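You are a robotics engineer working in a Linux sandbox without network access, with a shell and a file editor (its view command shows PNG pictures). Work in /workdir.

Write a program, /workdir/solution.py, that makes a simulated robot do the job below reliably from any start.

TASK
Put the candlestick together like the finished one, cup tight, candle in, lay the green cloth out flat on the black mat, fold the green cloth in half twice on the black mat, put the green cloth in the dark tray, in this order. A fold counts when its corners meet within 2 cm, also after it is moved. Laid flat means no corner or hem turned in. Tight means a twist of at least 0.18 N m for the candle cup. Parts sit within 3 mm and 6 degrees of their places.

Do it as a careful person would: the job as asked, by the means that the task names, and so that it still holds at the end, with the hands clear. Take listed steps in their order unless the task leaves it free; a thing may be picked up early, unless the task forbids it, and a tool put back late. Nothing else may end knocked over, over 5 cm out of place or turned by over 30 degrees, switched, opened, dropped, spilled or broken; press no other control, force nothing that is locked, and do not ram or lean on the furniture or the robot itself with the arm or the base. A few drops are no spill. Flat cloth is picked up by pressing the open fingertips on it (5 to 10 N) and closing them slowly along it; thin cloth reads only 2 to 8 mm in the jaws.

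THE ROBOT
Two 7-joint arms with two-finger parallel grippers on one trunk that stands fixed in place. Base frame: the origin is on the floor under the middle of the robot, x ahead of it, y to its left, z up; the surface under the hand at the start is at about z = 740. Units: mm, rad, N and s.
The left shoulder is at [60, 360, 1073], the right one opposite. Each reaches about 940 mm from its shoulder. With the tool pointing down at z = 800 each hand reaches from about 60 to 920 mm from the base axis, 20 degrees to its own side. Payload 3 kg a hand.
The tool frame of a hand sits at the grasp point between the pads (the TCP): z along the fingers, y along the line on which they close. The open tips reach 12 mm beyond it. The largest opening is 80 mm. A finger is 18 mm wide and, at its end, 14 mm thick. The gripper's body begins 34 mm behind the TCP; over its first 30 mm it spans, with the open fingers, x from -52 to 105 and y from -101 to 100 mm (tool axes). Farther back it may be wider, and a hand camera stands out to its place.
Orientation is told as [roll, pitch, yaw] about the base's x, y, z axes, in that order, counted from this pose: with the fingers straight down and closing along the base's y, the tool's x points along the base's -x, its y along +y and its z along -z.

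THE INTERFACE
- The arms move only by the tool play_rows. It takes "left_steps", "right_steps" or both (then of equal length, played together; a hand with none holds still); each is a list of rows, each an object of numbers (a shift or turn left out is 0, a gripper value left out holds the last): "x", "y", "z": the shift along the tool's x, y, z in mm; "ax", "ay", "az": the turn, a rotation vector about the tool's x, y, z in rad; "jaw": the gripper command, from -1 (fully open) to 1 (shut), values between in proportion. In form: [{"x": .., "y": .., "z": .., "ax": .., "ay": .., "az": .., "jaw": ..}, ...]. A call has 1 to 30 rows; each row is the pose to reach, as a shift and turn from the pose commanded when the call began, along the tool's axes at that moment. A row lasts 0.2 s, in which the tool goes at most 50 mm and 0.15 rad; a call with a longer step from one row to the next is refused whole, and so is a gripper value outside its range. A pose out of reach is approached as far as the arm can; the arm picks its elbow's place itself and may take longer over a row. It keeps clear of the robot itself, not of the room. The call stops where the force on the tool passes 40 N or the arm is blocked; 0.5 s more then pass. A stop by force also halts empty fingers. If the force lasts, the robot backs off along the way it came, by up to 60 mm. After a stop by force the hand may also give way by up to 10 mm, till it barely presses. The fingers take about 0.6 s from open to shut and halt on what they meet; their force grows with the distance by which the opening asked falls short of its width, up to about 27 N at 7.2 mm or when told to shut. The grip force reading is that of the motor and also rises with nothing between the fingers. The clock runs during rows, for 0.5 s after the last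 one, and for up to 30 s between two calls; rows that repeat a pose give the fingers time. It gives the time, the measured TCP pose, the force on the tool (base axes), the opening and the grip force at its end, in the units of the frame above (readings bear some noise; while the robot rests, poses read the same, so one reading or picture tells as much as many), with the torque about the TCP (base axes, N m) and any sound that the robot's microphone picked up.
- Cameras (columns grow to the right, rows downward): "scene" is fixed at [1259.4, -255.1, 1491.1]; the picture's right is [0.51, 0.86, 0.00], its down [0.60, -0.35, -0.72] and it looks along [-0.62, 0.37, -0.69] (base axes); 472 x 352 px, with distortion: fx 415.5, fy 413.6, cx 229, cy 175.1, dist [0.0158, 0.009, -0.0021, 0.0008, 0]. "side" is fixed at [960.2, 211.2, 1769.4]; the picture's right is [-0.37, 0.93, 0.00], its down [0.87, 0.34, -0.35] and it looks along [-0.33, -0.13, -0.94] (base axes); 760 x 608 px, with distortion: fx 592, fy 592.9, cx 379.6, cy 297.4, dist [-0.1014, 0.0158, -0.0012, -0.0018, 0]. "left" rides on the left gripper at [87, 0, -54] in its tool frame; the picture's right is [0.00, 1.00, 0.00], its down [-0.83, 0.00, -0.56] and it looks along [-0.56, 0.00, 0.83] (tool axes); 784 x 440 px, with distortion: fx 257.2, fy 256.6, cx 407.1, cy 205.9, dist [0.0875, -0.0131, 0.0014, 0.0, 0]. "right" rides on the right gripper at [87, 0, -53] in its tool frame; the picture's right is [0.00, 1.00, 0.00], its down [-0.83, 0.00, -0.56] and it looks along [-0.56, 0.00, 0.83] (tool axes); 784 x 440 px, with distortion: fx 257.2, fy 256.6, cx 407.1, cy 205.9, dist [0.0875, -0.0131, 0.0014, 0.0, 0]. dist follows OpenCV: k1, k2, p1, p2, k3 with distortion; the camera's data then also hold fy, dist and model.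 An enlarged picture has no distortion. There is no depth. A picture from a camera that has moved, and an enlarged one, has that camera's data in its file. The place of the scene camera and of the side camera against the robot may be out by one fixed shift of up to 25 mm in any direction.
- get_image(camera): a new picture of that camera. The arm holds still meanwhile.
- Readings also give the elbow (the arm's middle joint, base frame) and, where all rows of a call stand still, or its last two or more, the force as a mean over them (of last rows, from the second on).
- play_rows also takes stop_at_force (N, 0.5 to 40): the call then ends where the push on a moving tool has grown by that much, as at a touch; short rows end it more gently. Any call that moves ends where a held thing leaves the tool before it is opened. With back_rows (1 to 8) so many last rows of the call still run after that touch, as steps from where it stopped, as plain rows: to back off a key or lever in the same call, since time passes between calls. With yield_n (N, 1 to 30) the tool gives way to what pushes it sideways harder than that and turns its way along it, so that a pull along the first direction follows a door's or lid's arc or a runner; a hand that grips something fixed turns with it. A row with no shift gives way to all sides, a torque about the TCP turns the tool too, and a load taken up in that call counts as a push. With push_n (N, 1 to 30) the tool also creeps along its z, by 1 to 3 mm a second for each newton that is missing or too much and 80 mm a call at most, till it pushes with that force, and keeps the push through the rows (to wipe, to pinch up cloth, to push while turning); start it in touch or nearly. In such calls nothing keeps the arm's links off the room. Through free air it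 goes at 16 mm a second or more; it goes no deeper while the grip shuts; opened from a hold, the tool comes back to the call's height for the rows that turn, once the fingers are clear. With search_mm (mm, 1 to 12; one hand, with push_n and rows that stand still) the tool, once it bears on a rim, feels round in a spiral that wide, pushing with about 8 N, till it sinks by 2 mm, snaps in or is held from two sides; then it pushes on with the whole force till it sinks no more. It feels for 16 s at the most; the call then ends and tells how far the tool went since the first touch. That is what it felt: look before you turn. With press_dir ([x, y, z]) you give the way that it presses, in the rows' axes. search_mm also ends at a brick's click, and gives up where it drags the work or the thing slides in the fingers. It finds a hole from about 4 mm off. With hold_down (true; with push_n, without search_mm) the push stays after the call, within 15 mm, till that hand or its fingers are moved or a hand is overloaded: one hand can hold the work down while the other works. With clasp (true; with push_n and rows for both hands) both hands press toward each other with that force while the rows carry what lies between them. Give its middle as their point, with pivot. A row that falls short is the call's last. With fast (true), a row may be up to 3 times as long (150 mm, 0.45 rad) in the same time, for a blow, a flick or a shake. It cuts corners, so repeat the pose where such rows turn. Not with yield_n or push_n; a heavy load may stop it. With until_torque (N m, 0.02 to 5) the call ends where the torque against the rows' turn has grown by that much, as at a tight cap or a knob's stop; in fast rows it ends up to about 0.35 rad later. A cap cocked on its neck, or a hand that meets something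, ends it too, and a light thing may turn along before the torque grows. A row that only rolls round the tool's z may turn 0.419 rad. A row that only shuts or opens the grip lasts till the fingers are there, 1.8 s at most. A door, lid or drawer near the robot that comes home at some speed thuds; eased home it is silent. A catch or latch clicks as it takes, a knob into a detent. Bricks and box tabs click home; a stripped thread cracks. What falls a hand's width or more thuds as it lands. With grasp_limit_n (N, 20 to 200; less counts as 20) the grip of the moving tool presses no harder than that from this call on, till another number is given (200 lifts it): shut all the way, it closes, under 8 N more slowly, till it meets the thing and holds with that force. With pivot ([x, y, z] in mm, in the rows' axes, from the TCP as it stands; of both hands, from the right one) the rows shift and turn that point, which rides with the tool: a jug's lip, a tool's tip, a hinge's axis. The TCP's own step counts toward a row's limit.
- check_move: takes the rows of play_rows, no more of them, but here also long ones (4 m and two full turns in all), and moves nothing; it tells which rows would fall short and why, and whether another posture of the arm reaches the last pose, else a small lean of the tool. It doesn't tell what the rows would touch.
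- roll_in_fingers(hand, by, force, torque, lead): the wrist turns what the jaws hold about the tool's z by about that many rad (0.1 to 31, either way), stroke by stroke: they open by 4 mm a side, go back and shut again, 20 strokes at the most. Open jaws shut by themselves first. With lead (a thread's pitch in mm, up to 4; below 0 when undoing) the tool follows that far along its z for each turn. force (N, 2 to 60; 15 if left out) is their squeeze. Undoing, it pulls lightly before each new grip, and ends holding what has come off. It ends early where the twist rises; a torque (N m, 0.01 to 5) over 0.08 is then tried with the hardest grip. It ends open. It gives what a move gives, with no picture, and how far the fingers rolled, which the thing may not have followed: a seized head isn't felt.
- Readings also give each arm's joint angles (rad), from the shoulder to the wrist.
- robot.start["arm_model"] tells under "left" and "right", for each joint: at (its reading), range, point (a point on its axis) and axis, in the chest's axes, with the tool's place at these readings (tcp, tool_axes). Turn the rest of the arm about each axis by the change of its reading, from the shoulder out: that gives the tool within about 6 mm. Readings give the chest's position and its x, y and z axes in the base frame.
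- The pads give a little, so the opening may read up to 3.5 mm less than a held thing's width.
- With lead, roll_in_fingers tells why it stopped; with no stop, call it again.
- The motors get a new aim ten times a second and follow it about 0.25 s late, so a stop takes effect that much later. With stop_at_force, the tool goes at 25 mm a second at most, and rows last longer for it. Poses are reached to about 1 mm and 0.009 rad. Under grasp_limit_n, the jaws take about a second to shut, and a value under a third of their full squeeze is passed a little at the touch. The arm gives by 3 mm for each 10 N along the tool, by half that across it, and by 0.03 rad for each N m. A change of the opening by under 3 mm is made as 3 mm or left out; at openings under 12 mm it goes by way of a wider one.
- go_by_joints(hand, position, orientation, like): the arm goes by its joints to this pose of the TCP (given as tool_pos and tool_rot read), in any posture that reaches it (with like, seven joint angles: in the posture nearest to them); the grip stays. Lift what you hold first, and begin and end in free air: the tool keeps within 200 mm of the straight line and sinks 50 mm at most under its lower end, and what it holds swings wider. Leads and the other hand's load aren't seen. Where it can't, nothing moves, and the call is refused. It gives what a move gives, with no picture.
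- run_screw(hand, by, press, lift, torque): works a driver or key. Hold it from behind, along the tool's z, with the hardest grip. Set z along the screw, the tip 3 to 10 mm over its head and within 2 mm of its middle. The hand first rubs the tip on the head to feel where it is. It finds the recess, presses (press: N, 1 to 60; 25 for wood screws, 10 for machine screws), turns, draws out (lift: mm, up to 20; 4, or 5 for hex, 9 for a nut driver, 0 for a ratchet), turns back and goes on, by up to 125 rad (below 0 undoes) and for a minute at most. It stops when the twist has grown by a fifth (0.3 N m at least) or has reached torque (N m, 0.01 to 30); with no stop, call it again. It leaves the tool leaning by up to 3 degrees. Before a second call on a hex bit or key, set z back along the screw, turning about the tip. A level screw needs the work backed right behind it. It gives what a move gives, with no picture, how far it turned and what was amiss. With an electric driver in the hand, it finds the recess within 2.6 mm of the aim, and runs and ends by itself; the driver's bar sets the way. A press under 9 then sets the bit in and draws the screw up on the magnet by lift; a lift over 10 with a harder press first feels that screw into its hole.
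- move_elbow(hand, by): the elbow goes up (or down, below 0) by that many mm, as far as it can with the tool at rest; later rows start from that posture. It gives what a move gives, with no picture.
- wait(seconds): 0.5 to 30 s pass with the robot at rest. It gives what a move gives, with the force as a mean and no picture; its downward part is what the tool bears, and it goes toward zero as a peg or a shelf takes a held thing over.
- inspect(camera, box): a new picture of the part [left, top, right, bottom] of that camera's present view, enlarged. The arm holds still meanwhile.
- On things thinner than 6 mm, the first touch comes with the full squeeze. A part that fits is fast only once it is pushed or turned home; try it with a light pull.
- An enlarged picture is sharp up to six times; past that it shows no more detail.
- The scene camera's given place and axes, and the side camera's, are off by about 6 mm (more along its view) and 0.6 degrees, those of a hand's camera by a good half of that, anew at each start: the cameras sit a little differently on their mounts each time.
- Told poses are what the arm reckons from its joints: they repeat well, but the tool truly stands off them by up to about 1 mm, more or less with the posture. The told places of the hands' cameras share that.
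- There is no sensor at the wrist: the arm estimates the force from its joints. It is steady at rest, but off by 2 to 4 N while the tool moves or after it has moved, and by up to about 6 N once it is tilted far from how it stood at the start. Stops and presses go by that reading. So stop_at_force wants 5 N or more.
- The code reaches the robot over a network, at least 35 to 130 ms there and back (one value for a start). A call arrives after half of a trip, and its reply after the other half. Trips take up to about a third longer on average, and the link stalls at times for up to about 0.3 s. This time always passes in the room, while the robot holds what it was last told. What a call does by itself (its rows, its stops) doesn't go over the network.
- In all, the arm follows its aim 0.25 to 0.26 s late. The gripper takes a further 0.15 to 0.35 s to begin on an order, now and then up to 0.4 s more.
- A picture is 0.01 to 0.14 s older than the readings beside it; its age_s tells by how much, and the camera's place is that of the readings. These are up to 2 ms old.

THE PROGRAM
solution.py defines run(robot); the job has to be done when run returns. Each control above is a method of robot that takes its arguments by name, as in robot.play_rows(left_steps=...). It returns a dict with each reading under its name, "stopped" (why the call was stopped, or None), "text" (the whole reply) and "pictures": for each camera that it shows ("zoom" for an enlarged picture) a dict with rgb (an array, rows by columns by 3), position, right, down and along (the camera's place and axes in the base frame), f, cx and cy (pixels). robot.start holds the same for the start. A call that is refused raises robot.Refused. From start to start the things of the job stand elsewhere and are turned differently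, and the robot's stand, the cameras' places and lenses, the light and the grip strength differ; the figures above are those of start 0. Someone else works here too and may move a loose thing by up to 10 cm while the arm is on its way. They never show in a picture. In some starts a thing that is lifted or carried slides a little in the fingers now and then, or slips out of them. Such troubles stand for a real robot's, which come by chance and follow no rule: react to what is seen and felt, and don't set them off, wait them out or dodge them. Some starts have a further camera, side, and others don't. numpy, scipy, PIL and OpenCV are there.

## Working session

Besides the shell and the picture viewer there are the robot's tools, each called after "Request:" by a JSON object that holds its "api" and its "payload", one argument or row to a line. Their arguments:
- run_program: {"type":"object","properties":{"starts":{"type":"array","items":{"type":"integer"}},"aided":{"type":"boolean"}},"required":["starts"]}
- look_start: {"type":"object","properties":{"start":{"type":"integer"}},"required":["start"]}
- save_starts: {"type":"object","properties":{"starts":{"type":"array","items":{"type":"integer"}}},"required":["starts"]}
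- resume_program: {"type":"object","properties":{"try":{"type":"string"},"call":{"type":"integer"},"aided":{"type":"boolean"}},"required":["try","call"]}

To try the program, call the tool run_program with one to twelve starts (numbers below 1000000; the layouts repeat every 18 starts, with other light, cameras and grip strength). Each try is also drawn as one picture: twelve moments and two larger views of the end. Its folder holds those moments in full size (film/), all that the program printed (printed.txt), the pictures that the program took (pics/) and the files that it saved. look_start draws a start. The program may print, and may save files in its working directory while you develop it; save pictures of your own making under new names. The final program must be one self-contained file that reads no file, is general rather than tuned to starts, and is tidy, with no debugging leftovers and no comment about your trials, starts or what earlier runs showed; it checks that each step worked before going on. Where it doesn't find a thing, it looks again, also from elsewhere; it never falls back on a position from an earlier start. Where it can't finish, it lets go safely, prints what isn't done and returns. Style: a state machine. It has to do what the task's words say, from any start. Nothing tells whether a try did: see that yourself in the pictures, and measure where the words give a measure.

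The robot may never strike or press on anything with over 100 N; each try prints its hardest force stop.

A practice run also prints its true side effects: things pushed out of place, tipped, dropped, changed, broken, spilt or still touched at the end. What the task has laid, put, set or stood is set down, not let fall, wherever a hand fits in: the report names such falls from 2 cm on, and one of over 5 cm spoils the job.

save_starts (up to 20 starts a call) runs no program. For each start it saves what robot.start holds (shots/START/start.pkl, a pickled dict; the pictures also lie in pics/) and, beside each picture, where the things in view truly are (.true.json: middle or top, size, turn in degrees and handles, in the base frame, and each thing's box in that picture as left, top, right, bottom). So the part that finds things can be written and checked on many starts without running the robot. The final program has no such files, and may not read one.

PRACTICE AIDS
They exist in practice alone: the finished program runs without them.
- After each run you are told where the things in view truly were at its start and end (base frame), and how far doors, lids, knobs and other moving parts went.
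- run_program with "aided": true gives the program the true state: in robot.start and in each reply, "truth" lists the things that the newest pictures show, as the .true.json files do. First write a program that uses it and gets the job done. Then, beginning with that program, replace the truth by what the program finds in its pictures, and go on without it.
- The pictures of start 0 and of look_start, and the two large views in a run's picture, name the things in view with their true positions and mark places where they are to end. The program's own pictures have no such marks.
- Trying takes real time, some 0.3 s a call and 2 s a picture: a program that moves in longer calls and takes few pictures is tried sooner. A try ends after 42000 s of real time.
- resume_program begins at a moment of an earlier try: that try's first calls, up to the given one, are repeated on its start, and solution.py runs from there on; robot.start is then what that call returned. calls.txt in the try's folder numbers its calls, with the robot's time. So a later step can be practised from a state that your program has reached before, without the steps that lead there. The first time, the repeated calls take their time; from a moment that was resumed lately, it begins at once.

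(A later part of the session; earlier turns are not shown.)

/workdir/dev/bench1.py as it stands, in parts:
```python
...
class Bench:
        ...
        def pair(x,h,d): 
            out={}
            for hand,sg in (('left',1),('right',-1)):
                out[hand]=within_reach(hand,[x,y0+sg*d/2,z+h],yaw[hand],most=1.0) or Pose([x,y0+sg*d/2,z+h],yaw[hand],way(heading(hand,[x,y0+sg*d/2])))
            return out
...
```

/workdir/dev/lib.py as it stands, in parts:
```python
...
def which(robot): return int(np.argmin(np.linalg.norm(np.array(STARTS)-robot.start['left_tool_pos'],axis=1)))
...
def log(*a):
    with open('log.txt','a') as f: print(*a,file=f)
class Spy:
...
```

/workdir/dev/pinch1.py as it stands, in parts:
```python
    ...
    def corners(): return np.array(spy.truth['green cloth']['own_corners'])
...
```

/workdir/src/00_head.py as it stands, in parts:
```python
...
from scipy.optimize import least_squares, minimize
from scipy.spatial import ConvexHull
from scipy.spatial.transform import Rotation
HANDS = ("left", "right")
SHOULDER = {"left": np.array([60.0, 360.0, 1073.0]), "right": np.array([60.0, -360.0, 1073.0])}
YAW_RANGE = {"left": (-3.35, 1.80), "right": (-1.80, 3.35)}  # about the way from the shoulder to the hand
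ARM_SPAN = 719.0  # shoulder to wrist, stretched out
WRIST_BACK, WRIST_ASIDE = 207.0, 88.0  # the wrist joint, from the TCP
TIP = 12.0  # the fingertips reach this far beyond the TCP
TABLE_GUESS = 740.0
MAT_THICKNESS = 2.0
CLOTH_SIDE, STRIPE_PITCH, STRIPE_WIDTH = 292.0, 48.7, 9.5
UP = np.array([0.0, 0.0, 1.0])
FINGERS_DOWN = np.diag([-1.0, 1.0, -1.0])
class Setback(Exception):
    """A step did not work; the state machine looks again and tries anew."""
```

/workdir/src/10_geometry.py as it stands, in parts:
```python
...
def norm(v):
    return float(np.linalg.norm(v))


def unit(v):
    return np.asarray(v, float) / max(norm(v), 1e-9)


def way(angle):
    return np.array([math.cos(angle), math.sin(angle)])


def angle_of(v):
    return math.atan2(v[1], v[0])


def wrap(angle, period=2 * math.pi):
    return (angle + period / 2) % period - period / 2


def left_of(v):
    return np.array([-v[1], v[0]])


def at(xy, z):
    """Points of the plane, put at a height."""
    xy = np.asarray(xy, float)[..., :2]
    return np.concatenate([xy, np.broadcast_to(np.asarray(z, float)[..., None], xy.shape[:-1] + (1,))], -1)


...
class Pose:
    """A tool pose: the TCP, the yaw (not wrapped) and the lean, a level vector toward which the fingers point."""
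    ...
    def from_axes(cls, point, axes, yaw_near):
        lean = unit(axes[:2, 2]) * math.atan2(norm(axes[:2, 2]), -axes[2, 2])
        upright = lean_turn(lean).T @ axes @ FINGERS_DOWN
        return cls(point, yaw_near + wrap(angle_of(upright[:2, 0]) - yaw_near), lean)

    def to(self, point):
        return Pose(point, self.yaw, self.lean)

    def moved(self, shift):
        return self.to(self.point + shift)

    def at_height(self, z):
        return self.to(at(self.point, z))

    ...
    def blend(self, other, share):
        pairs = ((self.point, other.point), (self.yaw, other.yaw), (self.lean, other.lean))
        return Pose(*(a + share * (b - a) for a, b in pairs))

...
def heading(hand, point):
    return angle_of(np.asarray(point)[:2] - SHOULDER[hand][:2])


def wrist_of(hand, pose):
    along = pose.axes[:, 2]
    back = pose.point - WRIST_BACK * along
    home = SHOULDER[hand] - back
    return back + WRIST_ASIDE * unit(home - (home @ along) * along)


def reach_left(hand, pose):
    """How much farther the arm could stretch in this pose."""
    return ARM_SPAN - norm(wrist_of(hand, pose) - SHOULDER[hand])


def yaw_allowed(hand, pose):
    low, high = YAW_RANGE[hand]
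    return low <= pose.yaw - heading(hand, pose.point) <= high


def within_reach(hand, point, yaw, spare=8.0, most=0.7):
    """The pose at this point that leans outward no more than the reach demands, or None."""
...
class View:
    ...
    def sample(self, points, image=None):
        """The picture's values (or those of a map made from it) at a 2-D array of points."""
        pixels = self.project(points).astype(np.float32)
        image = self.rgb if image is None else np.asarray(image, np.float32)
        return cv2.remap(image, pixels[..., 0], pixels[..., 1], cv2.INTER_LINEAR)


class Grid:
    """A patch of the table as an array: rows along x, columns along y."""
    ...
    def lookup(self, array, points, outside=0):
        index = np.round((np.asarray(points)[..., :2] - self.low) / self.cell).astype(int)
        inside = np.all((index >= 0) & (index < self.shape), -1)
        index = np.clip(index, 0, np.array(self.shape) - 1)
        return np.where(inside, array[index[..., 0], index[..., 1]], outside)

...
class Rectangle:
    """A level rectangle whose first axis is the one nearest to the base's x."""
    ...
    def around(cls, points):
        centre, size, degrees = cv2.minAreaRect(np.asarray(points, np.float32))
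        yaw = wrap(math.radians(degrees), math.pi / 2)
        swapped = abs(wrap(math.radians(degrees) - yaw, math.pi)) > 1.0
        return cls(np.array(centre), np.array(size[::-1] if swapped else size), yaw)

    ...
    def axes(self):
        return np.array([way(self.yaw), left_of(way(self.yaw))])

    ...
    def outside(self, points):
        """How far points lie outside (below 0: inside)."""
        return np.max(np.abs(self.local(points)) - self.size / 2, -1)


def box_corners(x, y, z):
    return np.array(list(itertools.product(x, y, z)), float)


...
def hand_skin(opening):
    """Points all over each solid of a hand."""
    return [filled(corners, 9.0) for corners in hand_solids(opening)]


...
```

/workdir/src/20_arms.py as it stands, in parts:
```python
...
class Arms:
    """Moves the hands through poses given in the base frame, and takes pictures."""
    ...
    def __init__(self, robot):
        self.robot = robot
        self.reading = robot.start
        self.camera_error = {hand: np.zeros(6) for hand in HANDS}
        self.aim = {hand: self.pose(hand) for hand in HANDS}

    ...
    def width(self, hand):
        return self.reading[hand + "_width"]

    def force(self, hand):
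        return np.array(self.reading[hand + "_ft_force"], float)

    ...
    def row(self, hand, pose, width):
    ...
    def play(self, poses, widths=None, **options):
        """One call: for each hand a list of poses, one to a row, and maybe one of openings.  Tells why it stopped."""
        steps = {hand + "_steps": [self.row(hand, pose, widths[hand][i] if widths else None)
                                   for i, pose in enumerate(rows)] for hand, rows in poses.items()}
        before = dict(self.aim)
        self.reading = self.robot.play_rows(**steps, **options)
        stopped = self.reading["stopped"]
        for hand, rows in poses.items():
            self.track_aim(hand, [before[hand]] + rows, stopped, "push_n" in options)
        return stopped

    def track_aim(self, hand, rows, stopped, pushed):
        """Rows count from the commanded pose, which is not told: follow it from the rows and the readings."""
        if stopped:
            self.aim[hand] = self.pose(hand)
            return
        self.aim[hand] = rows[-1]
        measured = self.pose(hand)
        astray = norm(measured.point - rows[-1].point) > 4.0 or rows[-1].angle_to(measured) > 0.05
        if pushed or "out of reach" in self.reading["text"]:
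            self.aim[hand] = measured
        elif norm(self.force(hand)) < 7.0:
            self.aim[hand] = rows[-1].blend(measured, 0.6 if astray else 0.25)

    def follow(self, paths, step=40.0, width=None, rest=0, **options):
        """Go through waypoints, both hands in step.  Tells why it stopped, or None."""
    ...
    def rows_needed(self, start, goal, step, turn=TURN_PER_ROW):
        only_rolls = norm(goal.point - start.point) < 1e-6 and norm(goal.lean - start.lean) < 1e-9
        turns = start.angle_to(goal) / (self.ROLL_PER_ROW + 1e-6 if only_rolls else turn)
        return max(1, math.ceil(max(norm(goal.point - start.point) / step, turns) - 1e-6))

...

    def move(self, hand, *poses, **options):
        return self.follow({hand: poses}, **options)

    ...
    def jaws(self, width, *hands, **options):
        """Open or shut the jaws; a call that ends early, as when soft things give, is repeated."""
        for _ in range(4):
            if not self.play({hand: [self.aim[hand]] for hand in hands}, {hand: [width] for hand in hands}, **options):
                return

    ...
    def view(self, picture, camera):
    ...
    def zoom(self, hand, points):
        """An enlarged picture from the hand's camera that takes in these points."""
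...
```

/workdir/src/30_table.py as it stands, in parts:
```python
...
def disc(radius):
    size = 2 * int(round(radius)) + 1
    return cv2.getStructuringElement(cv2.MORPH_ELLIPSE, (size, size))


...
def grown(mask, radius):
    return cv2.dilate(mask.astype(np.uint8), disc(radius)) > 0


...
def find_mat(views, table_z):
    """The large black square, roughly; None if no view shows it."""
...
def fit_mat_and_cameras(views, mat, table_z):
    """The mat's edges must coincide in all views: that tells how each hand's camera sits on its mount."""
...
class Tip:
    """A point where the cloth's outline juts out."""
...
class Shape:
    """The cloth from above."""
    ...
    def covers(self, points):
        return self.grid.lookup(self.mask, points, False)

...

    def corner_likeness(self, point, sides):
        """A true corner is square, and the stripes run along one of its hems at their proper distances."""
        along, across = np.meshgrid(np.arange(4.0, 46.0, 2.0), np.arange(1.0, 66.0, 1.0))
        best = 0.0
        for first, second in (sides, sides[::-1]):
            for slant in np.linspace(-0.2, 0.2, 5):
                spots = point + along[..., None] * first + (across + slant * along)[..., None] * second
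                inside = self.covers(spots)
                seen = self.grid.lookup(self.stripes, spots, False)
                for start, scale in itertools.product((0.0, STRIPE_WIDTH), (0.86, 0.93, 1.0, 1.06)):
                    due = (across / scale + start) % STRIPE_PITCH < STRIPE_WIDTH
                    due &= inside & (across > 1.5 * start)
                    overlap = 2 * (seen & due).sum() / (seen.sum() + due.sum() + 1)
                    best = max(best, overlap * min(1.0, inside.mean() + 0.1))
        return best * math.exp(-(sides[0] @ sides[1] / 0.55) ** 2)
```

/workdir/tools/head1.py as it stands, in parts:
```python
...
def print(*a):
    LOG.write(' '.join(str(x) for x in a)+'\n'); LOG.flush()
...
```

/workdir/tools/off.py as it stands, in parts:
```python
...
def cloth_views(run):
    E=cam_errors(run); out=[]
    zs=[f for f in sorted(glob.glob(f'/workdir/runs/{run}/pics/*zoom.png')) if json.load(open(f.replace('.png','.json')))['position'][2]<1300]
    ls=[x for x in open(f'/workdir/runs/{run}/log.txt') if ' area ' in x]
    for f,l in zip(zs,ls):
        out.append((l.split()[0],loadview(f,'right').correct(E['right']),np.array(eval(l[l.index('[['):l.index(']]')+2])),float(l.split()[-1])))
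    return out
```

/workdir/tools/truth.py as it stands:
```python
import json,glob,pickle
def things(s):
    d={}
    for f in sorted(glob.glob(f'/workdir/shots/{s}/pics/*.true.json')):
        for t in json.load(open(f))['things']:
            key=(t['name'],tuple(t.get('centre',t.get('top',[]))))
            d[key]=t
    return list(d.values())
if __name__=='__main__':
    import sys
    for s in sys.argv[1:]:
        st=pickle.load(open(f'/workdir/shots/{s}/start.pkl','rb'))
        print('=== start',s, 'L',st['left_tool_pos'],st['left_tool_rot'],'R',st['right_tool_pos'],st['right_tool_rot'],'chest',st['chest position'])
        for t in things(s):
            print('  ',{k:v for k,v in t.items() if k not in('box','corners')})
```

```bash
cd /workdir; python - <<'E'
p='/workdir/src/00_head.py'; s=open(p).read()
s=s.replace("from scipy.spatial import ConvexHull","from scipy.spatial import ConvexHull, KDTree")
s=s.replace("WRIST_BACK,","UPPER_ARM, FOREARM = 327.0, 393.0\nWRIST_BACK,",1)
open(p,'w').write(s)
p='/workdir/src/20_arms.py'; s=open(p).read()
s=s.replace('''    def move(self, hand, *poses, **options):''','''    def can_follow(self, paths):
        """Whether the robot reckons that it can go through these waypoints."""
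        rows = {hand: [] for hand in paths}
        here = {hand: self.aim[hand] for hand in paths}
        for leg in zip(*paths.values()):
            goals = dict(zip(paths, leg))
            count = max(self.rows_needed(here[hand], goals[hand], 600.0, 1.2) for hand in paths)
            for hand in paths:
                rows[hand] += [self.row(hand, here[hand].blend(goals[hand], (i + 1) / count), None)
                               for i in range(count)]
            here = goals
        try:
            reply = self.robot.check_move(**{hand + "_steps": steps for hand, steps in rows.items()})
        except self.robot.Refused:
            return False
        return "hand would fall short" not in reply["text"]

    def move(self, hand, *poses, **options):''')
s=s.replace('''        self.reading = robot.start
''','''        self.reading = robot.start
        self.fell_short = False
''')
s=s.replace('''        stopped = self.reading["stopped"]
''','''        stopped = self.reading["stopped"]
        self.fell_short = "out of reach" in self.reading["text"]
''').replace('''if pushed or "out of reach" in self.reading["text"]:''','if pushed or self.fell_short:')
open(p,'w').write(s)
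p='/workdir/src/30_table.py'; s=open(p).read()
s=s.replace('''    def corner_likeness(''','''    def weave(self, point):
        """The direction of the threads near a point, up to a quarter turn."""
        slopes = np.gradient(ndimage.gaussian_filter(self.stripes.astype(float), 2.0))
        slope = slopes[0] + 1j * slopes[1]
        weight = np.exp(-((self.grid.xy - point) ** 2).sum(-1) / 35.0 ** 2) * ~grown(~self.mask, 4)
        return float(np.angle((weight * slope ** 4 / (np.abs(slope) ** 2 + 1e-9)).sum()) / 4)

    def corner_likeness(''')
open(p,'w').write(s)
E
cat > src/50_bench.py <<'E'
# ---------------------------------------------------------------------------------------------------------------
# Keeping clear of things
# ---------------------------------------------------------------------------------------------------------------

def hand_points(pose, opening, solids=slice(None)):
    return pose.place(np.concatenate(hand_skin(4 * math.ceil(opening / 4))[solids]))


def forearm_points(hand, pose):
    """The underside of the wrist and of the forearm, with the elbow up."""
    wrist = wrist_of(hand, pose)
    span = min(norm(wrist - SHOULDER[hand]), ARM_SPAN)
    line = unit(wrist - SHOULDER[hand])
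    along = (UPPER_ARM ** 2 - FOREARM ** 2 + span ** 2) / (2 * span)
    elbow = SHOULDER[hand] + along * line + math.sqrt(max(UPPER_ARM ** 2 - along ** 2, 0)) * unit(UP - line[2] * line)
    spine = np.r_[np.linspace(pose.point - WRIST_BACK * pose.axes[:, 2], wrist, 5), np.linspace(wrist, elbow, 16)]
    aside = at(left_of(unit(line[:2])), 0.0)
    rib = np.array([math.cos(a) * aside - math.sin(a) * UP for a in np.linspace(0, math.pi, 9)])
    return (spine[:, None] + 62.0 * rib).reshape(-1, 3)


def gap_between_hands(poses, opening):
    left, right = (hand_points(poses[hand], opening)[::2] for hand in HANDS)
    return min(float(KDTree(left).query(right, distance_upper_bound=60.0)[0].min()), 60.0)


class Bench:
    """What is known of the table, and how the hands get about above it."""

    CRUISE = 320.0  # over the table: above all that stands within reach

    def __init__(self, robot):
        self.arms = Arms(robot)
        self.table_z = TABLE_GUESS
        self.mat = self.tray = None
        self.grid = Grid((400, -750), (1150, 850), 5.0)
        self.heights = np.zeros(self.grid.shape)  # of the things that are not part of the job
        self.top = np.ones(self.grid.shape, bool)  # where the table is
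        self.standing = {}  # the job's things, each as upright cylinders: (place, radius, height)

    @property
    def mat_z(self):
        return self.table_z + MAT_THICKNESS

    def room(self, points, ignore=()):
        """The least distance from these points to the things on the table, up to 30 mm."""
        height = points[:, 2] - self.table_z
        least = 30.0
        for margin, heights in self.padded:
            if np.any(height < self.grid.lookup(heights, points, -99.0)):
                least = margin - 5.0
                break
        for name, cylinders in self.standing.items():
            for place, radius, top in () if name in ignore else cylinders:
                aside, above = np.linalg.norm(points[:, :2] - place, axis=1) - radius, height - top
                distance = np.hypot(np.maximum(aside, 0), np.maximum(above, 0)) + np.minimum(np.maximum(aside, above), 0)
                least = min(least, float(distance.min()))
        return least

    def note_heights(self, heights):
        self.heights = heights
        self.padded = [(margin, np.where(tall > 0, tall + margin, -99.0)) for margin in (0.0, 5.0, 10.0, 20.0, 30.0)
                       for tall in [cv2.dilate(heights, disc(margin / self.grid.cell))]]

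    def room_for(self, hand, pose, opening, ignore=()):
        return self.room(np.r_[hand_points(pose, opening), forearm_points(hand, pose)], ignore)

    def resting(self, pose, opening, z, hover=0.0):
        """The pose raised or lowered till the fingertips hover over a plane, the rest of the hand clear of it."""
        tips = hand_points(pose, opening, slice(2))[:, 2].min() - z - hover
        body = hand_points(pose, opening, slice(2, None))[:, 2].min() - z - 10.0
        return pose.moved(-UP * min(tips, body))

    def aloft(self, hand, point, yaw):
        pose = within_reach(hand, at(point, self.table_z + self.CRUISE), yaw, most=1.0)
        if pose is None:
            raise Setback("a place is out of reach")
        return pose

    def rise(self, *hands):
        """Straight up to cruising height."""
        low = [hand for hand in hands if self.arms.aim[hand].point[2] < self.table_z + self.CRUISE - 15.0]
        paths = {}
        for hand in low:
            here = self.arms.aim[hand]
            top = here.at_height(self.table_z + self.CRUISE)
            back = max(0.0, 10.0 - reach_left(hand, top)) * 1.3
            paths[hand] = [here.blend(top, 0.4).moved(at(-0.2 * back * way(heading(hand, top.point)), 0.0)),
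                           top.moved(at(-back * way(heading(hand, top.point)), 0.0))]
        if paths:
            self.arms.follow(paths, step=44.0)

    def parking(self, hand, yaw=None):
        side = 310.0 if hand == "left" else -390.0
        middle = 90.0 if self.mat is None else self.mat.centre[1]
        return Pose((530.0, middle + side, self.table_z + self.CRUISE), self.arms.aim[hand].yaw if yaw is None else yaw)

    def park(self, *hands):
        self.rise(*hands)
        away = [hand for hand in hands if norm(self.arms.aim[hand].point - self.parking(hand).point) > 20.0]
        paths = {}
        for hand in away:
            spot = self.parking(hand)
            low, high = heading(hand, spot.point) + np.array(YAW_RANGE[hand])
            paths[hand] = [self.parking(hand, np.clip(spot.yaw, low, high))]
        if paths:
            self.arms.follow(paths, step=44.0)

    def cruise(self, hand, pose, **options):
        """Up, and across to a pose at cruising height; wide turns are made on the spot, where they go faster."""
        self.rise(hand)
        here = self.arms.aim[hand]
        turn = pose.yaw - here.yaw
        on_the_way = max(norm(pose.point - here.point) / 44.0 * Arms.TURN_PER_ROW - norm(pose.lean - here.lean), 0.3)
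        first = here.turned(turn - math.copysign(on_the_way, turn))
        path = [first, pose] if abs(turn) > on_the_way + 0.5 and yaw_allowed(hand, first) else [pose]
        if self.arms.move(hand, *path, step=44.0, **options):
            raise Setback("the " + hand + " hand was stopped on its way")

    def overhead(self, hand, point, height=400.0):
        """The pose from which the hand's camera looks straight down on a point."""
        for lean in np.arange(0.4, 0.75, 0.05):
            pose = Pose(np.zeros(3), math.pi if hand == "right" else -math.pi, (lean, 0.0))
            pose = pose.to(at(point, self.table_z + height) - pose.place([87.0, 0.0, -54.0]))
            if reach_left(hand, pose) > 8.0:
                return pose
        return self.overhead(hand, point - 20.0 * way(heading(hand, point)), height)


E
cat > src/70_cloth.py <<'E'
# ---------------------------------------------------------------------------------------------------------------
# The cloth
# ---------------------------------------------------------------------------------------------------------------

@dataclass
class Grip:
    """Where a hand pinches: one fingertip on the cloth, the other just outside its edge."""
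    pose: Pose
    inward: np.ndarray
    opening: float
    cost: float


class ClothWork:
    """Spreads, folds and puts away the cloth, judging each step by a picture from above."""

    OPENING = 44.0
    OUTSIDE = 5.0  # from the outer fingertip to the cloth's edge
    INSET = 14.0  # from the middle of the fingers to the hem beside them
    PRESS = 7.0
    SHUT = 0.0
    GRIP_LIMIT = 200.0
    PIN = False

    def __init__(self, bench):
        self.bench, self.arms = bench, bench.arms
        self.let_go = []  # (place, corner likeness) of what the hands held last
        self.missed = []  # grips that closed on nothing
        self.areas = []
        self.trails = 0

    def look(self, z=None):
        bench = self.bench
        bench.park("left")
        middle = bench.mat.centre
        bench.cruise("right", bench.overhead("right", middle - [15.0, 0.0]), width=80.0)
        z = bench.mat_z + 3.0 if z is None else z
        shape = Shape(self.arms.zoom("right", at(Rectangle(middle, bench.mat.size + 70.0, 0.0).corners(), z)), z, middle)
        if not shape.whole:
            bench.cruise("right", bench.overhead("right", (middle + shape.centre) / 2 - [25.0, 0.0], 470.0))
            shape = Shape(self.arms.look("right"), z, shape.centre)
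        return shape

    # Pinching ----------------------------------------------------------------------------------------------------

    def grips_at(self, hand, middle, inward, opening):
        """The ways in which a hand can close along a direction at a place."""
        bench, grips = self.bench, []
        tips = middle + np.outer([-1, 1], inward) * (opening / 2 + 7.0)
        if not bench.grid.lookup(bench.top, tips, False).all():
            return grips
        for yaw in wrap(angle_of(inward) - math.pi / 2) + math.pi * np.arange(-2, 3):
            outward = way(yaw) * math.copysign(1.0, way(yaw) @ way(heading(hand, middle)))
            for tilt in np.arange(0.0, 0.55, 0.05):
                pose = Pose(at(middle, bench.mat_z + TIP), yaw, tilt * outward)
                if yaw_allowed(hand, pose) and reach_left(hand, pose) > 5.0:
                    pose = bench.resting(pose, opening, bench.mat_z)
                    if bench.room_for(hand, pose, opening) >= 5.0:
                        again = sum(norm(old.pose.point - pose.point) < 35.0 and old.inward @ inward > 0.9
                                    for old in self.missed)
                        grips.append(Grip(pose, inward, opening, tilt + 0.5 * again))
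                    break
        return grips

    def grips_on(self, hand, shape, tip):
        """Pinches at a tip.  They close along the threads, for a fold across them can leave a kink."""
        start = tip.point + self.INSET * math.sqrt(2) * tip.inward
        opening = self.OPENING + min(16.0, 8.0 * sum(norm(old.pose.point[:2] - start) < 40.0 for old in self.missed))
        grips = []
        for angle in shape.weave(start) + math.pi / 2 * np.arange(4):
            inward = way(angle)
            if inward @ tip.inward > 0.4:
                edge = next((d for d in range(1, 36) if not shape.covers(start - d * inward)), 36)
                middle = start + (opening / 2 - edge - self.OUTSIDE) * inward
                if shape.covers(middle + (opening / 2 + 5.0) * inward):
                    grips += self.grips_at(hand, middle, inward, opening)
        return grips

    def approach(self, grips):
        """The way to the grips: one hand after the other at cruising height, then down together."""
        above = {hand: self.bench.aloft(hand, grip.pose.point, grip.pose.yaw) for hand, grip in grips.items()}
        down = {hand: [grip.pose.moved(UP * 80.0), grip.pose.moved(UP * 14.0)] for hand, grip in grips.items()}
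        return above, down

    def can_reach(self, grips, then=()):
        above, down = self.approach(grips)
        arms, bench = self.arms, self.bench
        if len(grips) == 2:
            turned = bench.parking("left", above["left"].yaw)
            paths = {"left": [arms.aim["left"], turned, above["left"]], "right": [above["right"]] * 3}
        elif "left" in grips:
            paths = {"left": [arms.aim["left"], above["left"]], "right": [bench.parking("right")] * 2}
            down["right"] = [bench.parking("right")] * 2
        else:
            paths = {"right": [above["right"]]}
        return arms.can_follow({hand: path + down[hand] + [poses[hand] for poses in then]
                                for hand, path in paths.items()})

    def pinch(self, grips):
        """Press the open fingertips on the cloth, close them slowly along it and lift a little."""
        arms, bench = self.arms, self.bench
        above, down = self.approach(grips)
        if "right" not in grips:
            bench.park("right")
        for hand in sorted(grips, reverse=True):
            bench.cruise(hand, above[hand], width=grips[hand].opening)
        if arms.follow(down) or arms.fell_short:
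            raise Setback("the way down to the cloth was blocked")
        arms.follow({hand: [grip.pose.moved(UP * 4.0)] for hand, grip in grips.items()}, step=10.0)
        shares = [0.0] * 4 + ([0.1, 0.2, 0.3, 0.4, 0.5, 0.6, 0.7, 1.0, 1.0, 1.0] if self.PIN else [0.25, 0.5, 1.0])
        arms.play({hand: [arms.aim[hand].moved(at(self.PIN * share * grip.opening / 2 * grip.inward, 0.0)) for share in shares]
                   for hand, grip in grips.items()},
                  {hand: [max(self.SHUT, (1 - share) * grip.opening) for share in shares] for hand, grip in grips.items()},
                  push_n=self.PRESS, grasp_limit_n=self.GRIP_LIMIT)
        arms.jaws(self.SHUT, *grips)
        arms.follow({hand: [arms.aim[hand].moved(UP * 25.0)] for hand in grips}, step=13.0)
        empty = [grip for hand, grip in grips.items() if not self.holds(hand)]
        if empty:
            self.missed += empty
            self.release(grips)
            raise Setback("the fingers closed on nothing")
        self.missed = []

    def holds(self, hand):
        return 0.4 < self.arms.width(hand) < 25.0

    def release(self, hands, z=None, hover=4.0, away=None):
        """Set down what the hands hold, open them and lift them off."""
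        arms, bench = self.arms, self.bench
        z = bench.mat_z if z is None else z
        arms.follow({hand: [bench.resting(arms.aim[hand], 60.0, z, hover)] for hand in hands}, step=12.0)
        arms.jaws(56.0, *hands)
        aside = np.zeros(3) if away is None else at(away, 0.0)
        arms.follow({hand: [arms.aim[hand].moved(aside + UP * 8.0), arms.aim[hand].moved(aside + UP * 50.0)]
                     for hand in hands}, step=20.0)
        bench.rise(*hands)

    def carry(self, paths, step=30.0):
        stopped = self.arms.follow(paths, step=step)
        if not all(self.holds(hand) for hand in paths):
            raise Setback("the cloth slipped out of the fingers")
        if stopped:
            stopped = self.arms.follow({hand: path[-1:] for hand, path in paths.items()}, step=step)
        if stopped or not all(self.holds(hand) for hand in paths):
            raise Setback("the hands were stopped while they carried the cloth")

    def reaching(self, hand, point, yaw):
        """The pose nearest to upright at a point, or as near to the point as the arm gets."""
        point = np.array(point, float)
        while (pose := within_reach(hand, point, yaw, most=0.95)) is None:
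            point[0] -= 4.0
        return pose

    # Spreading ---------------------------------------------------------------------------------------------------

    def trail(self, hand):
        """Let the cloth hang from one hand, then draw it across the mat so that its lowest corner trails."""
        bench, here = self.bench, self.arms.aim[hand]
        ends = {"left": [(-175, -150), (65, 135)], "right": [(-165, 175), (25, -125)]}[hand]
        start, end = bench.mat.centre + np.array(ends, float)
        low, high = np.array(YAW_RANGE[hand]) + sorted((heading(hand, start), heading(hand, end)), reverse=True)
        yaw = float(np.clip(here.yaw, low, high))
        way_points = [at(here.point, bench.mat_z + 220.0), at(start, bench.mat_z + 400.0)]
        self.carry({hand: [self.reaching(hand, point, yaw) for point in way_points]}, 44.0)
        way_points = [at(start + 0.25 * (end - start), bench.mat_z + 340.0), at(end, bench.mat_z + 40.0)]
        self.carry({hand: [self.reaching(hand, point, yaw) for point in way_points]})
        self.release([hand], hover=10.0)
        return end

    def shake_out(self, shape, tips):
        """With one hand, from a true corner if one shows, else from the tip that hung lowest."""
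        origin = self.let_go[0][0] if self.let_go else shape.centre
        reach = max(norm(tip.point - origin) for tip in tips)
        choices = [(grip.cost - 1.5 * max(tip.likeness - 0.4, 0) - norm(tip.point - origin) / reach
                    + (0.3 if hand == "right" else 0.0) + 0.02 * abs(grip.pose.yaw - self.arms.aim[hand].yaw),
                    hand, grip, tip) for tip in tips for hand in HANDS for grip in self.grips_on(hand, shape, tip)]
        depth = ndimage.distance_transform_edt(shape.mask & (self.bench.mat.outside(shape.grid.xy) < 0))
        middle = shape.grid.xy[np.unravel_index(np.argmax(depth), depth.shape)]
        choices += [(0.2 + grip.cost, hand, grip, Tip(middle, np.eye(2), 0.0)) for hand in HANDS for turn in (0, 1)
                    for grip in self.grips_at(hand, middle, way(shape.weave(middle) + turn * math.pi / 2), 64.0)]
        for _, hand, grip, tip in sorted(choices, key=lambda choice: choice[0])[:10]:
            if self.can_reach({hand: grip}):
                self.pinch({hand: grip})
                self.let_go = [(self.trail(hand), tip.likeness)]
                return
        raise Setback("no part of the cloth can be pinched")

    def line(self, x, height, span, yaws):
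        """Both hands side by side over the mat."""
        middle = self.bench.mat.centre[1] - 12.0 + max(0.0, span - 290.0) / 4
        poses = {hand: self.reaching(hand, (x, middle + side * span / 2, self.bench.mat_z + height), yaws[hand])
                 for hand, side in zip(HANDS, (1, -1))}
        x = min(pose.point[0] for pose in poses.values())
        return {hand: self.reaching(hand, (x, *pose.point[1:]), pose.yaw) for hand, pose in poses.items()}

    def carry_both(self, lines, step=30.0):
        self.carry({hand: [poses[hand] for poses in lines] for hand in HANDS}, step)

    def hanging(self, grips):
        """The yaws and the span with which both hands first hold up the cloth."""
        across = (grips["left"].pose.point - grips["right"].pose.point)[:2]
        turn = wrap(math.pi / 2 - angle_of(across))
        return {hand: grip.pose.yaw + turn for hand, grip in grips.items()}, norm(across) - 8.0

    def pair_up(self, shape, pairs):
        """Grips for both hands on the best pair of tips that they can take together; the pairs come with a cost."""
        options = functools.cache(lambda hand, k: self.grips_on(hand, shape, tips[k]))
        tips = [tip for _, left, right in pairs for tip in (left, right)]
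        number = {id(tip): k for k, tip in enumerate(tips)}
        choices = []
        for cost, left, right in sorted(pairs, key=lambda pair: pair[0])[:8]:
            across = unit(left.point - right.point)
            for both in itertools.product(options("left", number[id(left)]), options("right", number[id(right)])):
                askew = sum(0.15 * abs(grip.inward @ across) - 0.05 * side * grip.pose.axes[:2, 0] @ across
                            for grip, side in zip(both, (1, -1)))
                choices.append((cost + askew + both[0].cost + both[1].cost, dict(zip(HANDS, both)), (left, right)))
        asked = 0
        for _, grips, chosen in sorted(choices, key=lambda choice: choice[0]):
            yaws, span = self.hanging(grips)
            lines = [self.line(self.bench.mat.centre[0] + x, 330.0, span, yaws) for x in (-150.0, 60.0)]
            opening = max(grip.opening for grip in grips.values())
            if (all(yaw_allowed(hand, pose) for poses in lines for hand, pose in poses.items())
                    and gap_between_hands({hand: grip.pose for hand, grip in grips.items()}, opening) > 18.0
                    and gap_between_hands(lines[0], 0.0) > 18.0):
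                if self.can_reach(grips, lines[:1]):
                    return grips, chosen
                asked += 1
                if asked > 10:
                    break
        return None, None

    def stretch(self, x, span, most, yaws):
        """Move the hands apart till the cloth between them is taut.  Tells the span that leaves it just slack."""
        arms = self.arms
        for _ in range(4):
            poses = self.line(x, 330.0, most, yaws)
            stopped = arms.follow({hand: [poses[hand]] for hand in HANDS}, step=5.0, stop_at_force=5.0)
            if not all(self.holds(hand) for hand in HANDS):
                raise Setback("the cloth slipped out of the fingers")
            span = arms.pose("left").point[1] - arms.pose("right").point[1]
            if not stopped:
                return span
            if arms.force("right")[1] - arms.force("left")[1] > 3.0:
                break
        return span - 6.0

    def spread(self, grips, tips):
        """Hold the cloth up with both hands, stretch it and lay it down.

        Two corners of one hem are laid down toward the robot, which leaves the cloth flat.  Anything else is laid
        down away from it, so that the two corners that hung free come to lie within reach."""
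        arms, bench = self.arms, self.bench
        middle = bench.mat.centre[0]
        self.pinch(grips)
        yaws, span = self.hanging(grips)
        lifted = {hand: self.reaching(hand, at(grip.pose.point, bench.mat_z + 170.0), grip.pose.yaw)
                  for hand, grip in grips.items()}
        self.carry_both([lifted, self.line(middle - 100.0, 330.0, span, yaws)], 40.0)
        span = self.stretch(middle - 100.0, span, CLOTH_SIDE + 50.0, yaws)
        hem = min(tip.likeness for tip in tips) > 0.55 and abs(span - (CLOTH_SIDE - 2 * self.INSET)) < 22.0
        if hem:
            end = middle - CLOTH_SIDE / 2 + 15.0
            self.carry_both([self.line(end + 275.0, 310.0, span, yaws)], 40.0)
            self.carry_both([self.line(end + x, height, span, yaws) for x, height in ((235, 255), (35, 45), (0, 22))])
            self.release(HANDS, away=(-12.0, 0.0))
        else:
            stops = ((-175, 310), (-135, 250), (95, 45))
            self.carry_both([self.line(middle + x, height, span, yaws) for x, height in stops])
            self.release(HANDS, hover=8.0)
        self.let_go = [(arms.aim[hand].point[:2], tip.likeness) for hand, tip in zip(HANDS, tips)]

    def lies_flat(self, shape):
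        """A full square with all four corners out, inside the mat."""
        square = Rectangle.around(shape.outline)
        tips = [tip.point for tip in shape.tips()]
        return (np.all(np.abs(square.size - CLOTH_SIDE) < 16.0) and shape.area > 0.955 * CLOTH_SIDE ** 2
                and all(min(norm(tip - corner) for tip in tips) < 16.0 for corner in square.corners())
                and self.bench.mat.outside(shape.outline).max() < 2.0)

    def open_further(self, shape):
        """One step toward a flat cloth."""
        tips = shape.tips()
        share = shape.area / CLOTH_SIDE ** 2
        self.areas.append(share)

        def worth(tip):
            return max([tip.likeness] + [0.75 * was for place, was in self.let_go if norm(place - tip.point) < 50.0])

        pairs = []
        for left, right in itertools.permutations(tips, 2):
            across = left.point - right.point
            if across[1] > 0.3 * norm(across) and norm(across) > 160.0 and max(worth(left), worth(right)) > 0.45:
                misfit = max(0.0, CLOTH_SIDE - norm(across)) / 250.0 + 0.8 * (norm(across) > CLOTH_SIDE + 35.0)
                pairs.append((misfit - worth(left) - worth(right), left, right))
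        stalled = len(self.areas) > 2 and share < 0.75 and share < max(self.areas[-3:-1]) + 0.03
        if share > 0.3 and not stalled and self.trails >= self.FIRST_TRAILS:
            grips, chosen = self.pair_up(shape, pairs)
            if grips:
                return self.spread(grips, chosen)
        self.areas = []
        self.shake_out(shape, tips)
        self.trails += 1

    FIRST_TRAILS = 1

    def put_down(self):
        """After a setback: whatever a hand still holds is laid on the mat."""
        holding = [hand for hand in HANDS if self.holds(hand)]
        high = [hand for hand in holding if self.arms.aim[hand].point[2] > self.bench.mat_z + 70.0]
        if len(holding) == 1 and high:
            self.bench.park(*(hand for hand in HANDS if hand not in holding))
            self.let_go = [(self.trail(holding[0]), 0.0)]
        elif holding:
            self.release(holding, hover=15.0)

    # Folding -----------------------------------------------------------------------------------------------------

    def corner_seen_by(self, hand, expected):
        """The corner of the lying cloth near a place, as the hand's own camera shows it."""
        z = self.bench.mat_z + 2.0
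        shape = Shape(self.arms.zoom(hand, at(expected, z) + box_corners((-70, 70), (-70, 70), (0,))), z, expected)
        tips = [tip.point for tip in shape.tips(2.1) if norm(tip.point - expected) < 60.0]
        return min(tips, key=lambda tip: norm(tip - expected)) if tips else None

    STYLE = "over"

    def fold_first(self, shape):
        """Both hands bring the near corners onto the far ones."""
        arms, bench = self.arms, self.bench
        square = Rectangle.around(shape.outline)
        tips = shape.tips()
        near_right, _, _, near_left = (min(tips, key=lambda tip: norm(tip.point - c)) for c in square.corners())
        grips, _ = self.pair_up(shape, [(0.0, near_left, near_right)])
        if not grips:
            raise Setback("the near corners cannot be pinched")
        self.pinch(grips)
        yaws, span = self.hanging(grips)
        span += 5.0
        bite = grips["left"].opening - self.OUTSIDE - 5.0
        free = CLOTH_SIDE - bite
        middle = bench.mat.centre[0]
        if self.STYLE == "over":
            far = middle + 20.0
            self.carry_both([self.line(far - free + 8.0, 60.0, span, yaws)])
            top = self.line(far - CLOTH_SIDE / 2 - 10.0, free - CLOTH_SIDE / 2 + 2.0, span, yaws)
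            self.carry_both([top], 20.0)
            edge, sign = far, 1.0
        else:
            edge, sign = middle - 150.0, -1.0
            self.carry_both([self.line(edge + 20.0, 310.0, span, yaws), self.line(edge - 10.0, 290.0, span, yaws)], 40.0)
            self.carry_both([self.line(edge + 35.0, 235.0, span, yaws)])
            top = self.line(edge + CLOTH_SIDE / 2 + 5.0, free - CLOTH_SIDE / 2 + 10.0, span, yaws)
            self.carry_both([top], 20.0)
        ends = {}
        for hand, side in zip(HANDS, (1, -1)):
            expected = np.array([edge, top[hand].point[1] + side * self.INSET])
            seen = self.corner_seen_by(hand, expected)
            ends[hand] = (expected if seen is None else seen) - [sign * bite, side * self.INSET]
        across = unit(ends["left"] - ends["right"])
        between = (ends["left"] + ends["right"]) / 2
        ends = {hand: between + side * span / 2 * across for hand, side in zip(HANDS, (1, -1))}
        self.carry({hand: [self.reaching(hand, at(ends[hand] - [sign * back, 0.0], bench.mat_z + height), yaws[hand])
                           for back, height in ((25.0, 55.0), (0.0, 24.0))] for hand in HANDS}, 15.0)
        self.release(HANDS, hover=6.0, away=(sign * 15.0, 0.0))

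    def edge_grip(self, shape, inward, opening):
        """The left hand's grip in the middle of the edge from which this direction leads in."""
        middle = shape.centre
        edge = next(d for d in range(400) if not shape.covers(middle - d * inward))
        grips = self.grips_at("left", middle + (opening / 2 - edge - self.OUTSIDE) * inward, inward, opening)
        for grip in sorted(grips, key=lambda grip: grip.cost + 0.1 * abs(grip.pose.yaw)):
            if self.can_reach({"left": grip}):
                return grip
        raise Setback("the cloth's edge cannot be pinched")

    def fold_second(self, shape):
        """The left hand brings the left end of the folded cloth onto its right end."""
        strip = Rectangle.around(shape.outline)
        inward = -strip.axes[1]
        grip = self.edge_grip(shape, inward, self.OPENING)
        self.pinch({"left": grip})
        bite = grip.opening - self.OUTSIDE - 5.0
        start = self.arms.aim["left"].point[:2]
        end = shape.centre + (strip.size[1] / 2 - bite) * inward
        rise = strip.size[1] / 2 - bite
        stops = ((0.15, 0.5), (0.45, 1.0), (0.6, 0.9), (0.88, 0.5), (1.0, 0.25))
        self.carry({"left": [self.reaching("left", at(start + share * (end - start), self.bench.mat_z + 4.0 + height * rise),
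                                           grip.pose.yaw) for share, height in stops]}, 15.0)
        self.release(["left"], hover=10.0, away=15.0 * inward)

    def stow(self, shape):
        """The left hand takes the packet by its last fold and lays it in the tray."""
        bench = self.bench
        packet = Rectangle.around(shape.outline)
        grip = self.edge_grip(shape, -packet.axes[1], self.OPENING + 12.0)
        self.pinch({"left": grip})
        yaw = grip.pose.yaw + bench.tray.yaw - packet.yaw
        floor = bench.table_z + 5.0
        length = packet.size[1]
        lifted = at(grip.pose.point[:2] + 0.55 * length * grip.inward, bench.mat_z + length)
        self.carry({"left": [self.reaching("left", lifted, grip.pose.yaw),
                             self.reaching("left", at(lifted, bench.mat_z + length + 50.0), yaw)]}, 20.0)
        stops = ((-length / 2 + 5.0, length + 50.0), (-length / 2 + 5.0, length + 5.0), (-length / 2 + 40.0, length - 45.0),
                 (length / 2 - 40.0, 45.0), (length / 2 - 25.0, 30.0))
        for part, step in ((stops[:1], 30.0), (stops[1:], 15.0)):
            self.carry({"left": [self.reaching("left", at(bench.tray.place([0.0, y]), floor + height), yaw)
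                                 for y, height in part]}, step)
        self.release(["left"], z=floor, hover=8.0)


E
cat > dev/dbg.py <<'E'
_shots=[0]
def top_picture(spy,view,shape,label,z):
    t=spy.truth.get('green cloth',{}); L=CLOTH_SIDE
    log(label,'area',round(shape.area/L/L,2),'truth',t.get('own_corners'),t.get('lies_open'))
    im=np.ascontiguousarray(view.sample(at(shape.grid.xy,z)))
    px=lambda p:tuple(int(q) for q in (np.asarray(p)[:2]-shape.grid.low)[::-1])
    tips=shape.tips()
    for p in tips: cv2.circle(im,px(p.point),7,(255,0,0))
    for p in t.get('own_corners',[]): cv2.drawMarker(im,px(p),(255,0,255),cv2.MARKER_TILTED_CROSS,7)
    im=np.ascontiguousarray(im[::-1,::-1][110:-110,110:-110])
    for p in tips:
        if p.likeness>0.4: u,v=px(p.point); cv2.putText(im,f'{p.likeness*10:.0f}',(549-u+6,549-v+6),0,0.6,(255,255,0),2)
    cv2.putText(im,f"{label} {shape.area/L/L:.2f} {t.get('lies_open')} #{spy.n}",(3,20),0,0.7,(255,255,0),2)
    _shots[0]+=1; cv2.imwrite(f'top_{_shots[0]:02d}.png',im[:,:,::-1])
def watch_cloth(spy):
    init=Shape.__init__
    def keep(self,view,z,around): self.view=view; self.z=z; init(self,view,z,around)
    Shape.__init__=keep
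    def wrapm(name,after):
        f=getattr(ClothWork,name)
        def g(self,*a,**k):
            log('>',name,*[x for x in a if isinstance(x,(str,float))]); r=f(self,*a,**k); after(self,a,r); return r
        setattr(ClothWork,name,g)
    wrapm('look',lambda s,a,r: top_picture(spy,r.view,r,getattr(s,'label',''),r.z))
    wrapm('pinch',lambda s,a,r: log('pinched',{h:(s.arms.width(h),g.pose.point[:2],g.inward,round(g.pose.yaw,1)) for h,g in a[0].items()}))
    wrapm('stretch',lambda s,a,r: log('span',round(a[1]),'->',round(r)))
    wrapm('corner_seen_by',lambda s,a,r: log('corner',a,r,spy.truth.get('green cloth',{}).get('own_corners'),s.arms.aim[a[0]].point))
    for n in ('spread','trail','fold_first','fold_second','stow'): wrapm(n,lambda s,a,r,n=n: setattr(s,'label',n))
E
cat > dev/cloth2.py <<'E'
def quick_survey(b):
    a=b.arms
    views=[a.view(a.reading['pictures'][h],h) for h in HANDS]
    b.mat=find_mat(views,b.table_z); c=b.mat.centre
    b.park('left','right')
    for p in [b.overhead('left',c+[-15,20]),Pose(at(c+[-60,230],1060),-1.57)]:
        b.cruise('left',p); views.append(a.look('left'))
    b.park('left')
    for p in [Pose(at(c+[-130,-130],1060),0),Pose(at(c+[-20,-170],1060),1.57),b.overhead('right',c+[-15,-20])]:
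        b.cruise('right',p); views.append(a.look('right'))
    b.mat,a.camera_error=fit_mat_and_cameras(views,b.mat,b.table_z)
    log('mat',b.mat,{h:np.r_[e[:3],e[3:]*1000] for h,e in a.camera_error.items()})
    b.tray=Rectangle(c+[-5,310],np.array([225.,225]),0)
    o=b.tray.outside(b.grid.xy); b.note_heights(np.where((o<0)&(o>-8),25.0,0.0)); b.top=b.grid.xy[...,0]>560
def clear_foot(b,spy,foot):
    a=b.arms; S=np.array([612.,b.mat.centre[1]-435]); y=0.3
    b.cruise('right',Pose(at(foot,1060),y),width=30); a.move('right',Pose(at(foot,866),y)); a.jaws(0,'right')
    a.move('right',Pose(at(foot,1000),y),Pose(at(S,1000),y),Pose(at(S,872),y),step=30); a.move('right',Pose(at(S,866),y),step=3); a.jaws(40,'right'); b.rise('right')
    b.standing['foot']=[(S,46,26),(S,4,141)]
def run(robot):
    k=which(robot); spy=Spy(robot); b=Bench(spy); watch_cloth(spy); w=ClothWork(b)
    w.STYLE=['over','drape'][k%2]; w.FIRST_TRAILS=1+k//2%2; w.OPENING=[44.,38.,44.][k%3]
    if k%3==2: w.GRIP_LIMIT=20.
    log('V',w.STYLE,w.FIRST_TRAILS,w.OPENING,w.GRIP_LIMIT)
    try:
        foot=np.array(spy.truth['candlestick foot']['centre'][:2])
        quick_survey(b); clear_foot(b,spy,foot)
        stage=0; n=0
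        while stage<4 and n<11 and _time.time()-_T0<3000:
            n+=1
            try:
                s=w.look()
                if stage==0:
                    if w.lies_flat(s) or (n>5 and s.area>0.93*CLOTH_SIDE**2): stage=1; n=min(n,6)
                    else: w.open_further(s); continue
                w.PIN=stage>1 and k//4%2==0
                [0,w.fold_first,w.fold_second,w.stow][stage](s); stage+=1
            except Setback as e:
                log('SETBACK',e); w.label='setback'; w.put_down()
        if stage==4:
            b.cruise('left',b.overhead('left',b.tray.centre),width=80); v=b.arms.zoom('left',at(b.tray.corners(),745)); top_picture(spy,v,Shape(v,750,b.tray.centre),'tray',750)
        else: w.look()
    except Exception:
        log(_tb.format_exc()); print(_tb.format_exc()[-200:])
E
cat > tools/fake.py <<'E'
# a kinematic stand-in for the robot, to catch plain bugs offline
exec(open('/workdir/tools/off.py').read())
class Fake:
    class Refused(Exception): pass
    def __init__(s,k):
        s.start=dict(start(k)); s.r={a:b for a,b in s.start.items() if a!='pictures'}; s.n=0; s.t=0; s.pics=[]
        s.P={h:Pose(s.r[h+'_tool_pos'],0) for h in HANDS}; s.held=2.5
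    def play_rows(s,**k):
        s.n+=1; s.r=dict(s.r,stopped=None,text='')
        for h in HANDS:
            rows=k.get(h+'_steps')
            if not rows: continue
            assert 1<=len(rows)<=30; P0=s.P[h]; prev=P0; pv=np.zeros(3)
            for r in rows:
                d=np.array([r[a] for a in 'xyz']); w=np.array([r[a] for a in('ax','ay','az')])
                P=Pose.from_axes(P0.place(d),P0.axes@Rotation.from_rotvec(w).as_matrix(),prev.yaw)
                ang=norm(Rotation.from_matrix(prev.axes.T@P.axes).as_rotvec()); step=norm(P.point-prev.point)
                assert step<=50 and ang<=(0.419 if step<1e-6 else 0.15),(step,ang)
                if reach_left(h,P)<0 or not -0.25+YAW_RANGE[h][0]<P.yaw-heading(h,P.point)<YAW_RANGE[h][1]+0.25: print('   reach!',h,P.point,round(P.yaw,2),P.lean,round(reach_left(h,P)))
                prev=P
                if 'jaw' in r: s.r[h+'_width']=max(s.held,40*(1-r['jaw']))
            s.P[h]=P; s.r[h+'_tool_pos']=list(P.point); s.r[h+'_tool_rot']=list(Rotation.from_matrix(P.axes@FINGERS_DOWN).as_euler('xyz'))
            j=P.yaw-heading(h,P.point); s.r[h+'_joint angles']=[0]*6+[j if h=='left' else -j]
        s.t+=0.6+0.2*len(rows or k.get('left_steps')); return s.r
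    def check_move(s,**k):
        assert all(len(v)<=30 for v in k.values()); return {'text':''}
    def wait(s,seconds): return s.r
E
python - <<'E'
exec(open('/workdir/tools/fake.py').read())
import time
for k in range(12):
  for lab,v,C,op in cloth_views(f'007_start{k}'):
    if lab in('after3','after1') or (lab=='start' and k>1): continue
    r=Fake(k); b=Bench(r); c=np.array([760.,190 if k==3 else 90]); b.mat=Rectangle(c,np.array([360.,360]),0); b.tray=Rectangle(c+[-5,310],np.array([225.,225]),0)
    o=b.tray.outside(b.grid.xy); b.note_heights(np.where((o<0)&(o>-8),25.0,0.0)); b.top=b.grid.xy[...,0]>560
    w=ClothWork(b); w.trails=1; b.park('left'); b.cruise('right',b.overhead('right',c-[15,0])); t=time.time(); r.t=0
    w.corner_seen_by=lambda h,e:None
    pin=w.pinch; G=[]; w.pinch=lambda g:(G.append({h:(x.pose.point[:2].round(),round(x.pose.yaw,1),round(norm(x.pose.lean),2)) for h,x in g.items()}),pin(g))
    try: s=Shape(v,745,c); w.open_further(s)
    except Setback as e: G.append(e)
    print(k,lab,op,str(G).replace('array','').replace('np.float64',''),round(time.time()-t,1),round(r.t))
    if k==8 and lab=='after2':
        for st in ('over','drape'): w.STYLE=st; w.fold_first(s)
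        w.fold_second(s); w.stow(s)
E
```

```text
0 start 0.2 [{'left': (([742., 213.]), -0.2, 0.0)}] 0.9 24
0 after0 0.4 [{'left': (([801., 260.]), -1.8, 0.0), 'right': (([760.,   2.]), 1.2, 0.0)}] 0.4 27
0 after2 0.69 [{'left': (([831., 216.]), -0.6, 0.0), 'right': (([625.,  53.]), 1.1, 0.0)}] 0.4 27
0 end 0.74 [{'left': (([840., 223.]), -0.7, 0.0), 'right': (([623.,  62.]), 1.0, 0.0)}] 0.4 27
1 start 0.2 [{'left': (([741., 214.]), -0.1, 0.0)}] 0.8 24
1 after0 0.46 [{'left': (([849., 259.]), -1.0, 0.05), 'right': (([635., 111.]), 0.0, 0.0)}] 0.4 29
1 after2 0.54 [{'left': (([817., 209.]), -2.5, 0.0), 'right': (([663.,  70.]), 0.7, 0.0)}] 0.4 29
1 end 0.27 [{'left': (([603., 224.]), 0.9, 0.0)}] 0.6 24
2 after0 0.38 [{'left': (([835., 230.]), -1.8, 0.0), 'right': (([650.,  35.]), 1.5, 0.0)}] 0.3 27
2 after2 0.39 [{'left': (([843., 219.]), -2.3, 0.05), 'right': (([633., 152.]), 0.5, 0.0)}] 0.3 30
2 end 0.46 [{'left': (([815.,  72.]), -2.6, 0.15), 'right': (([595., -45.]), 0.6, 0.0)}] 0.4 30
3 after0 0.38 [{'left': (([818., 230.]), -2.8, 0.0), 'right': (([665., 125.]), 0.5, 0.0)}] 0.4 31
3 after2 0.61 [{'left': (([680., 232.]), -1.3, 0.0), 'right': (([773., -17.]), 0.5, 0.0)}] 0.4 28
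3 end 0.61 [{'left': (([679., 232.]), -1.3, 0.0), 'right': (([775., -19.]), 2.0, 0.0)}] 0.4 26
4 after0 0.41 [{'left': (([835., 247.]), -1.6, 0.0), 'right': (([659.,  32.]), 1.4, 0.0)}] 0.3 27
4 after2 0.63 [{'left': (([865., 251.]), -0.9, 0.15), 'right': (([677.,  81.]), 0.8, 0.0)}] 0.3 28
5 after0 0.41 [{'left': (([806., 220.]), -2.9, 0.0), 'right': (([679., -17.]), 1.8, 0.0)}] 0.3 27
5 after2 0.28 [{'left': (([605., 273.]), 0.4, 0.0)}] 0.5 24
6 after0 0.38 [{'left': (([856., 252.]), -1.2, 0.15), 'right': (([687.,  69.]), 0.9, 0.0)}] 0.4 28
7 after0 0.4 [{'left': (([643., 194.]), 0.6, 0.0)}] 0.7 24
7 after2 0.2 [{'left': (([632., 119.]), -0.7, 0.0)}] 0.5 24
7 end 0.58 [{'left': (([806., 105.]), -2.2, 0.0), 'right': (([684., -75.]), 1.1, 0.0)}] 0.3 28
8 after0 0.35 [{'left': (([830., 255.]), -1.3, 0.0), 'right': (([723.,  31.]), 0.9, 0.0)}] 0.4 28
8 after2 0.89 [{'left': (([658., 255.]), -1.8, 0.0), 'right': (([611.,  -3.]), 1.4, 0.0)}] 0.3 26Traceback (most recent call last):
  File "<stdin>", line 16, in <module>
  File "/workdir/src/70_cloth.py", line 380, in fold_second
    grip = self.edge_grip(shape, inward, self.OPENING)
  File "/workdir/src/70_cloth.py", line 374, in edge_grip
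    raise Setback("the cloth's edge cannot be pinched")
Setback: the cloth's edge cannot be pinched
```

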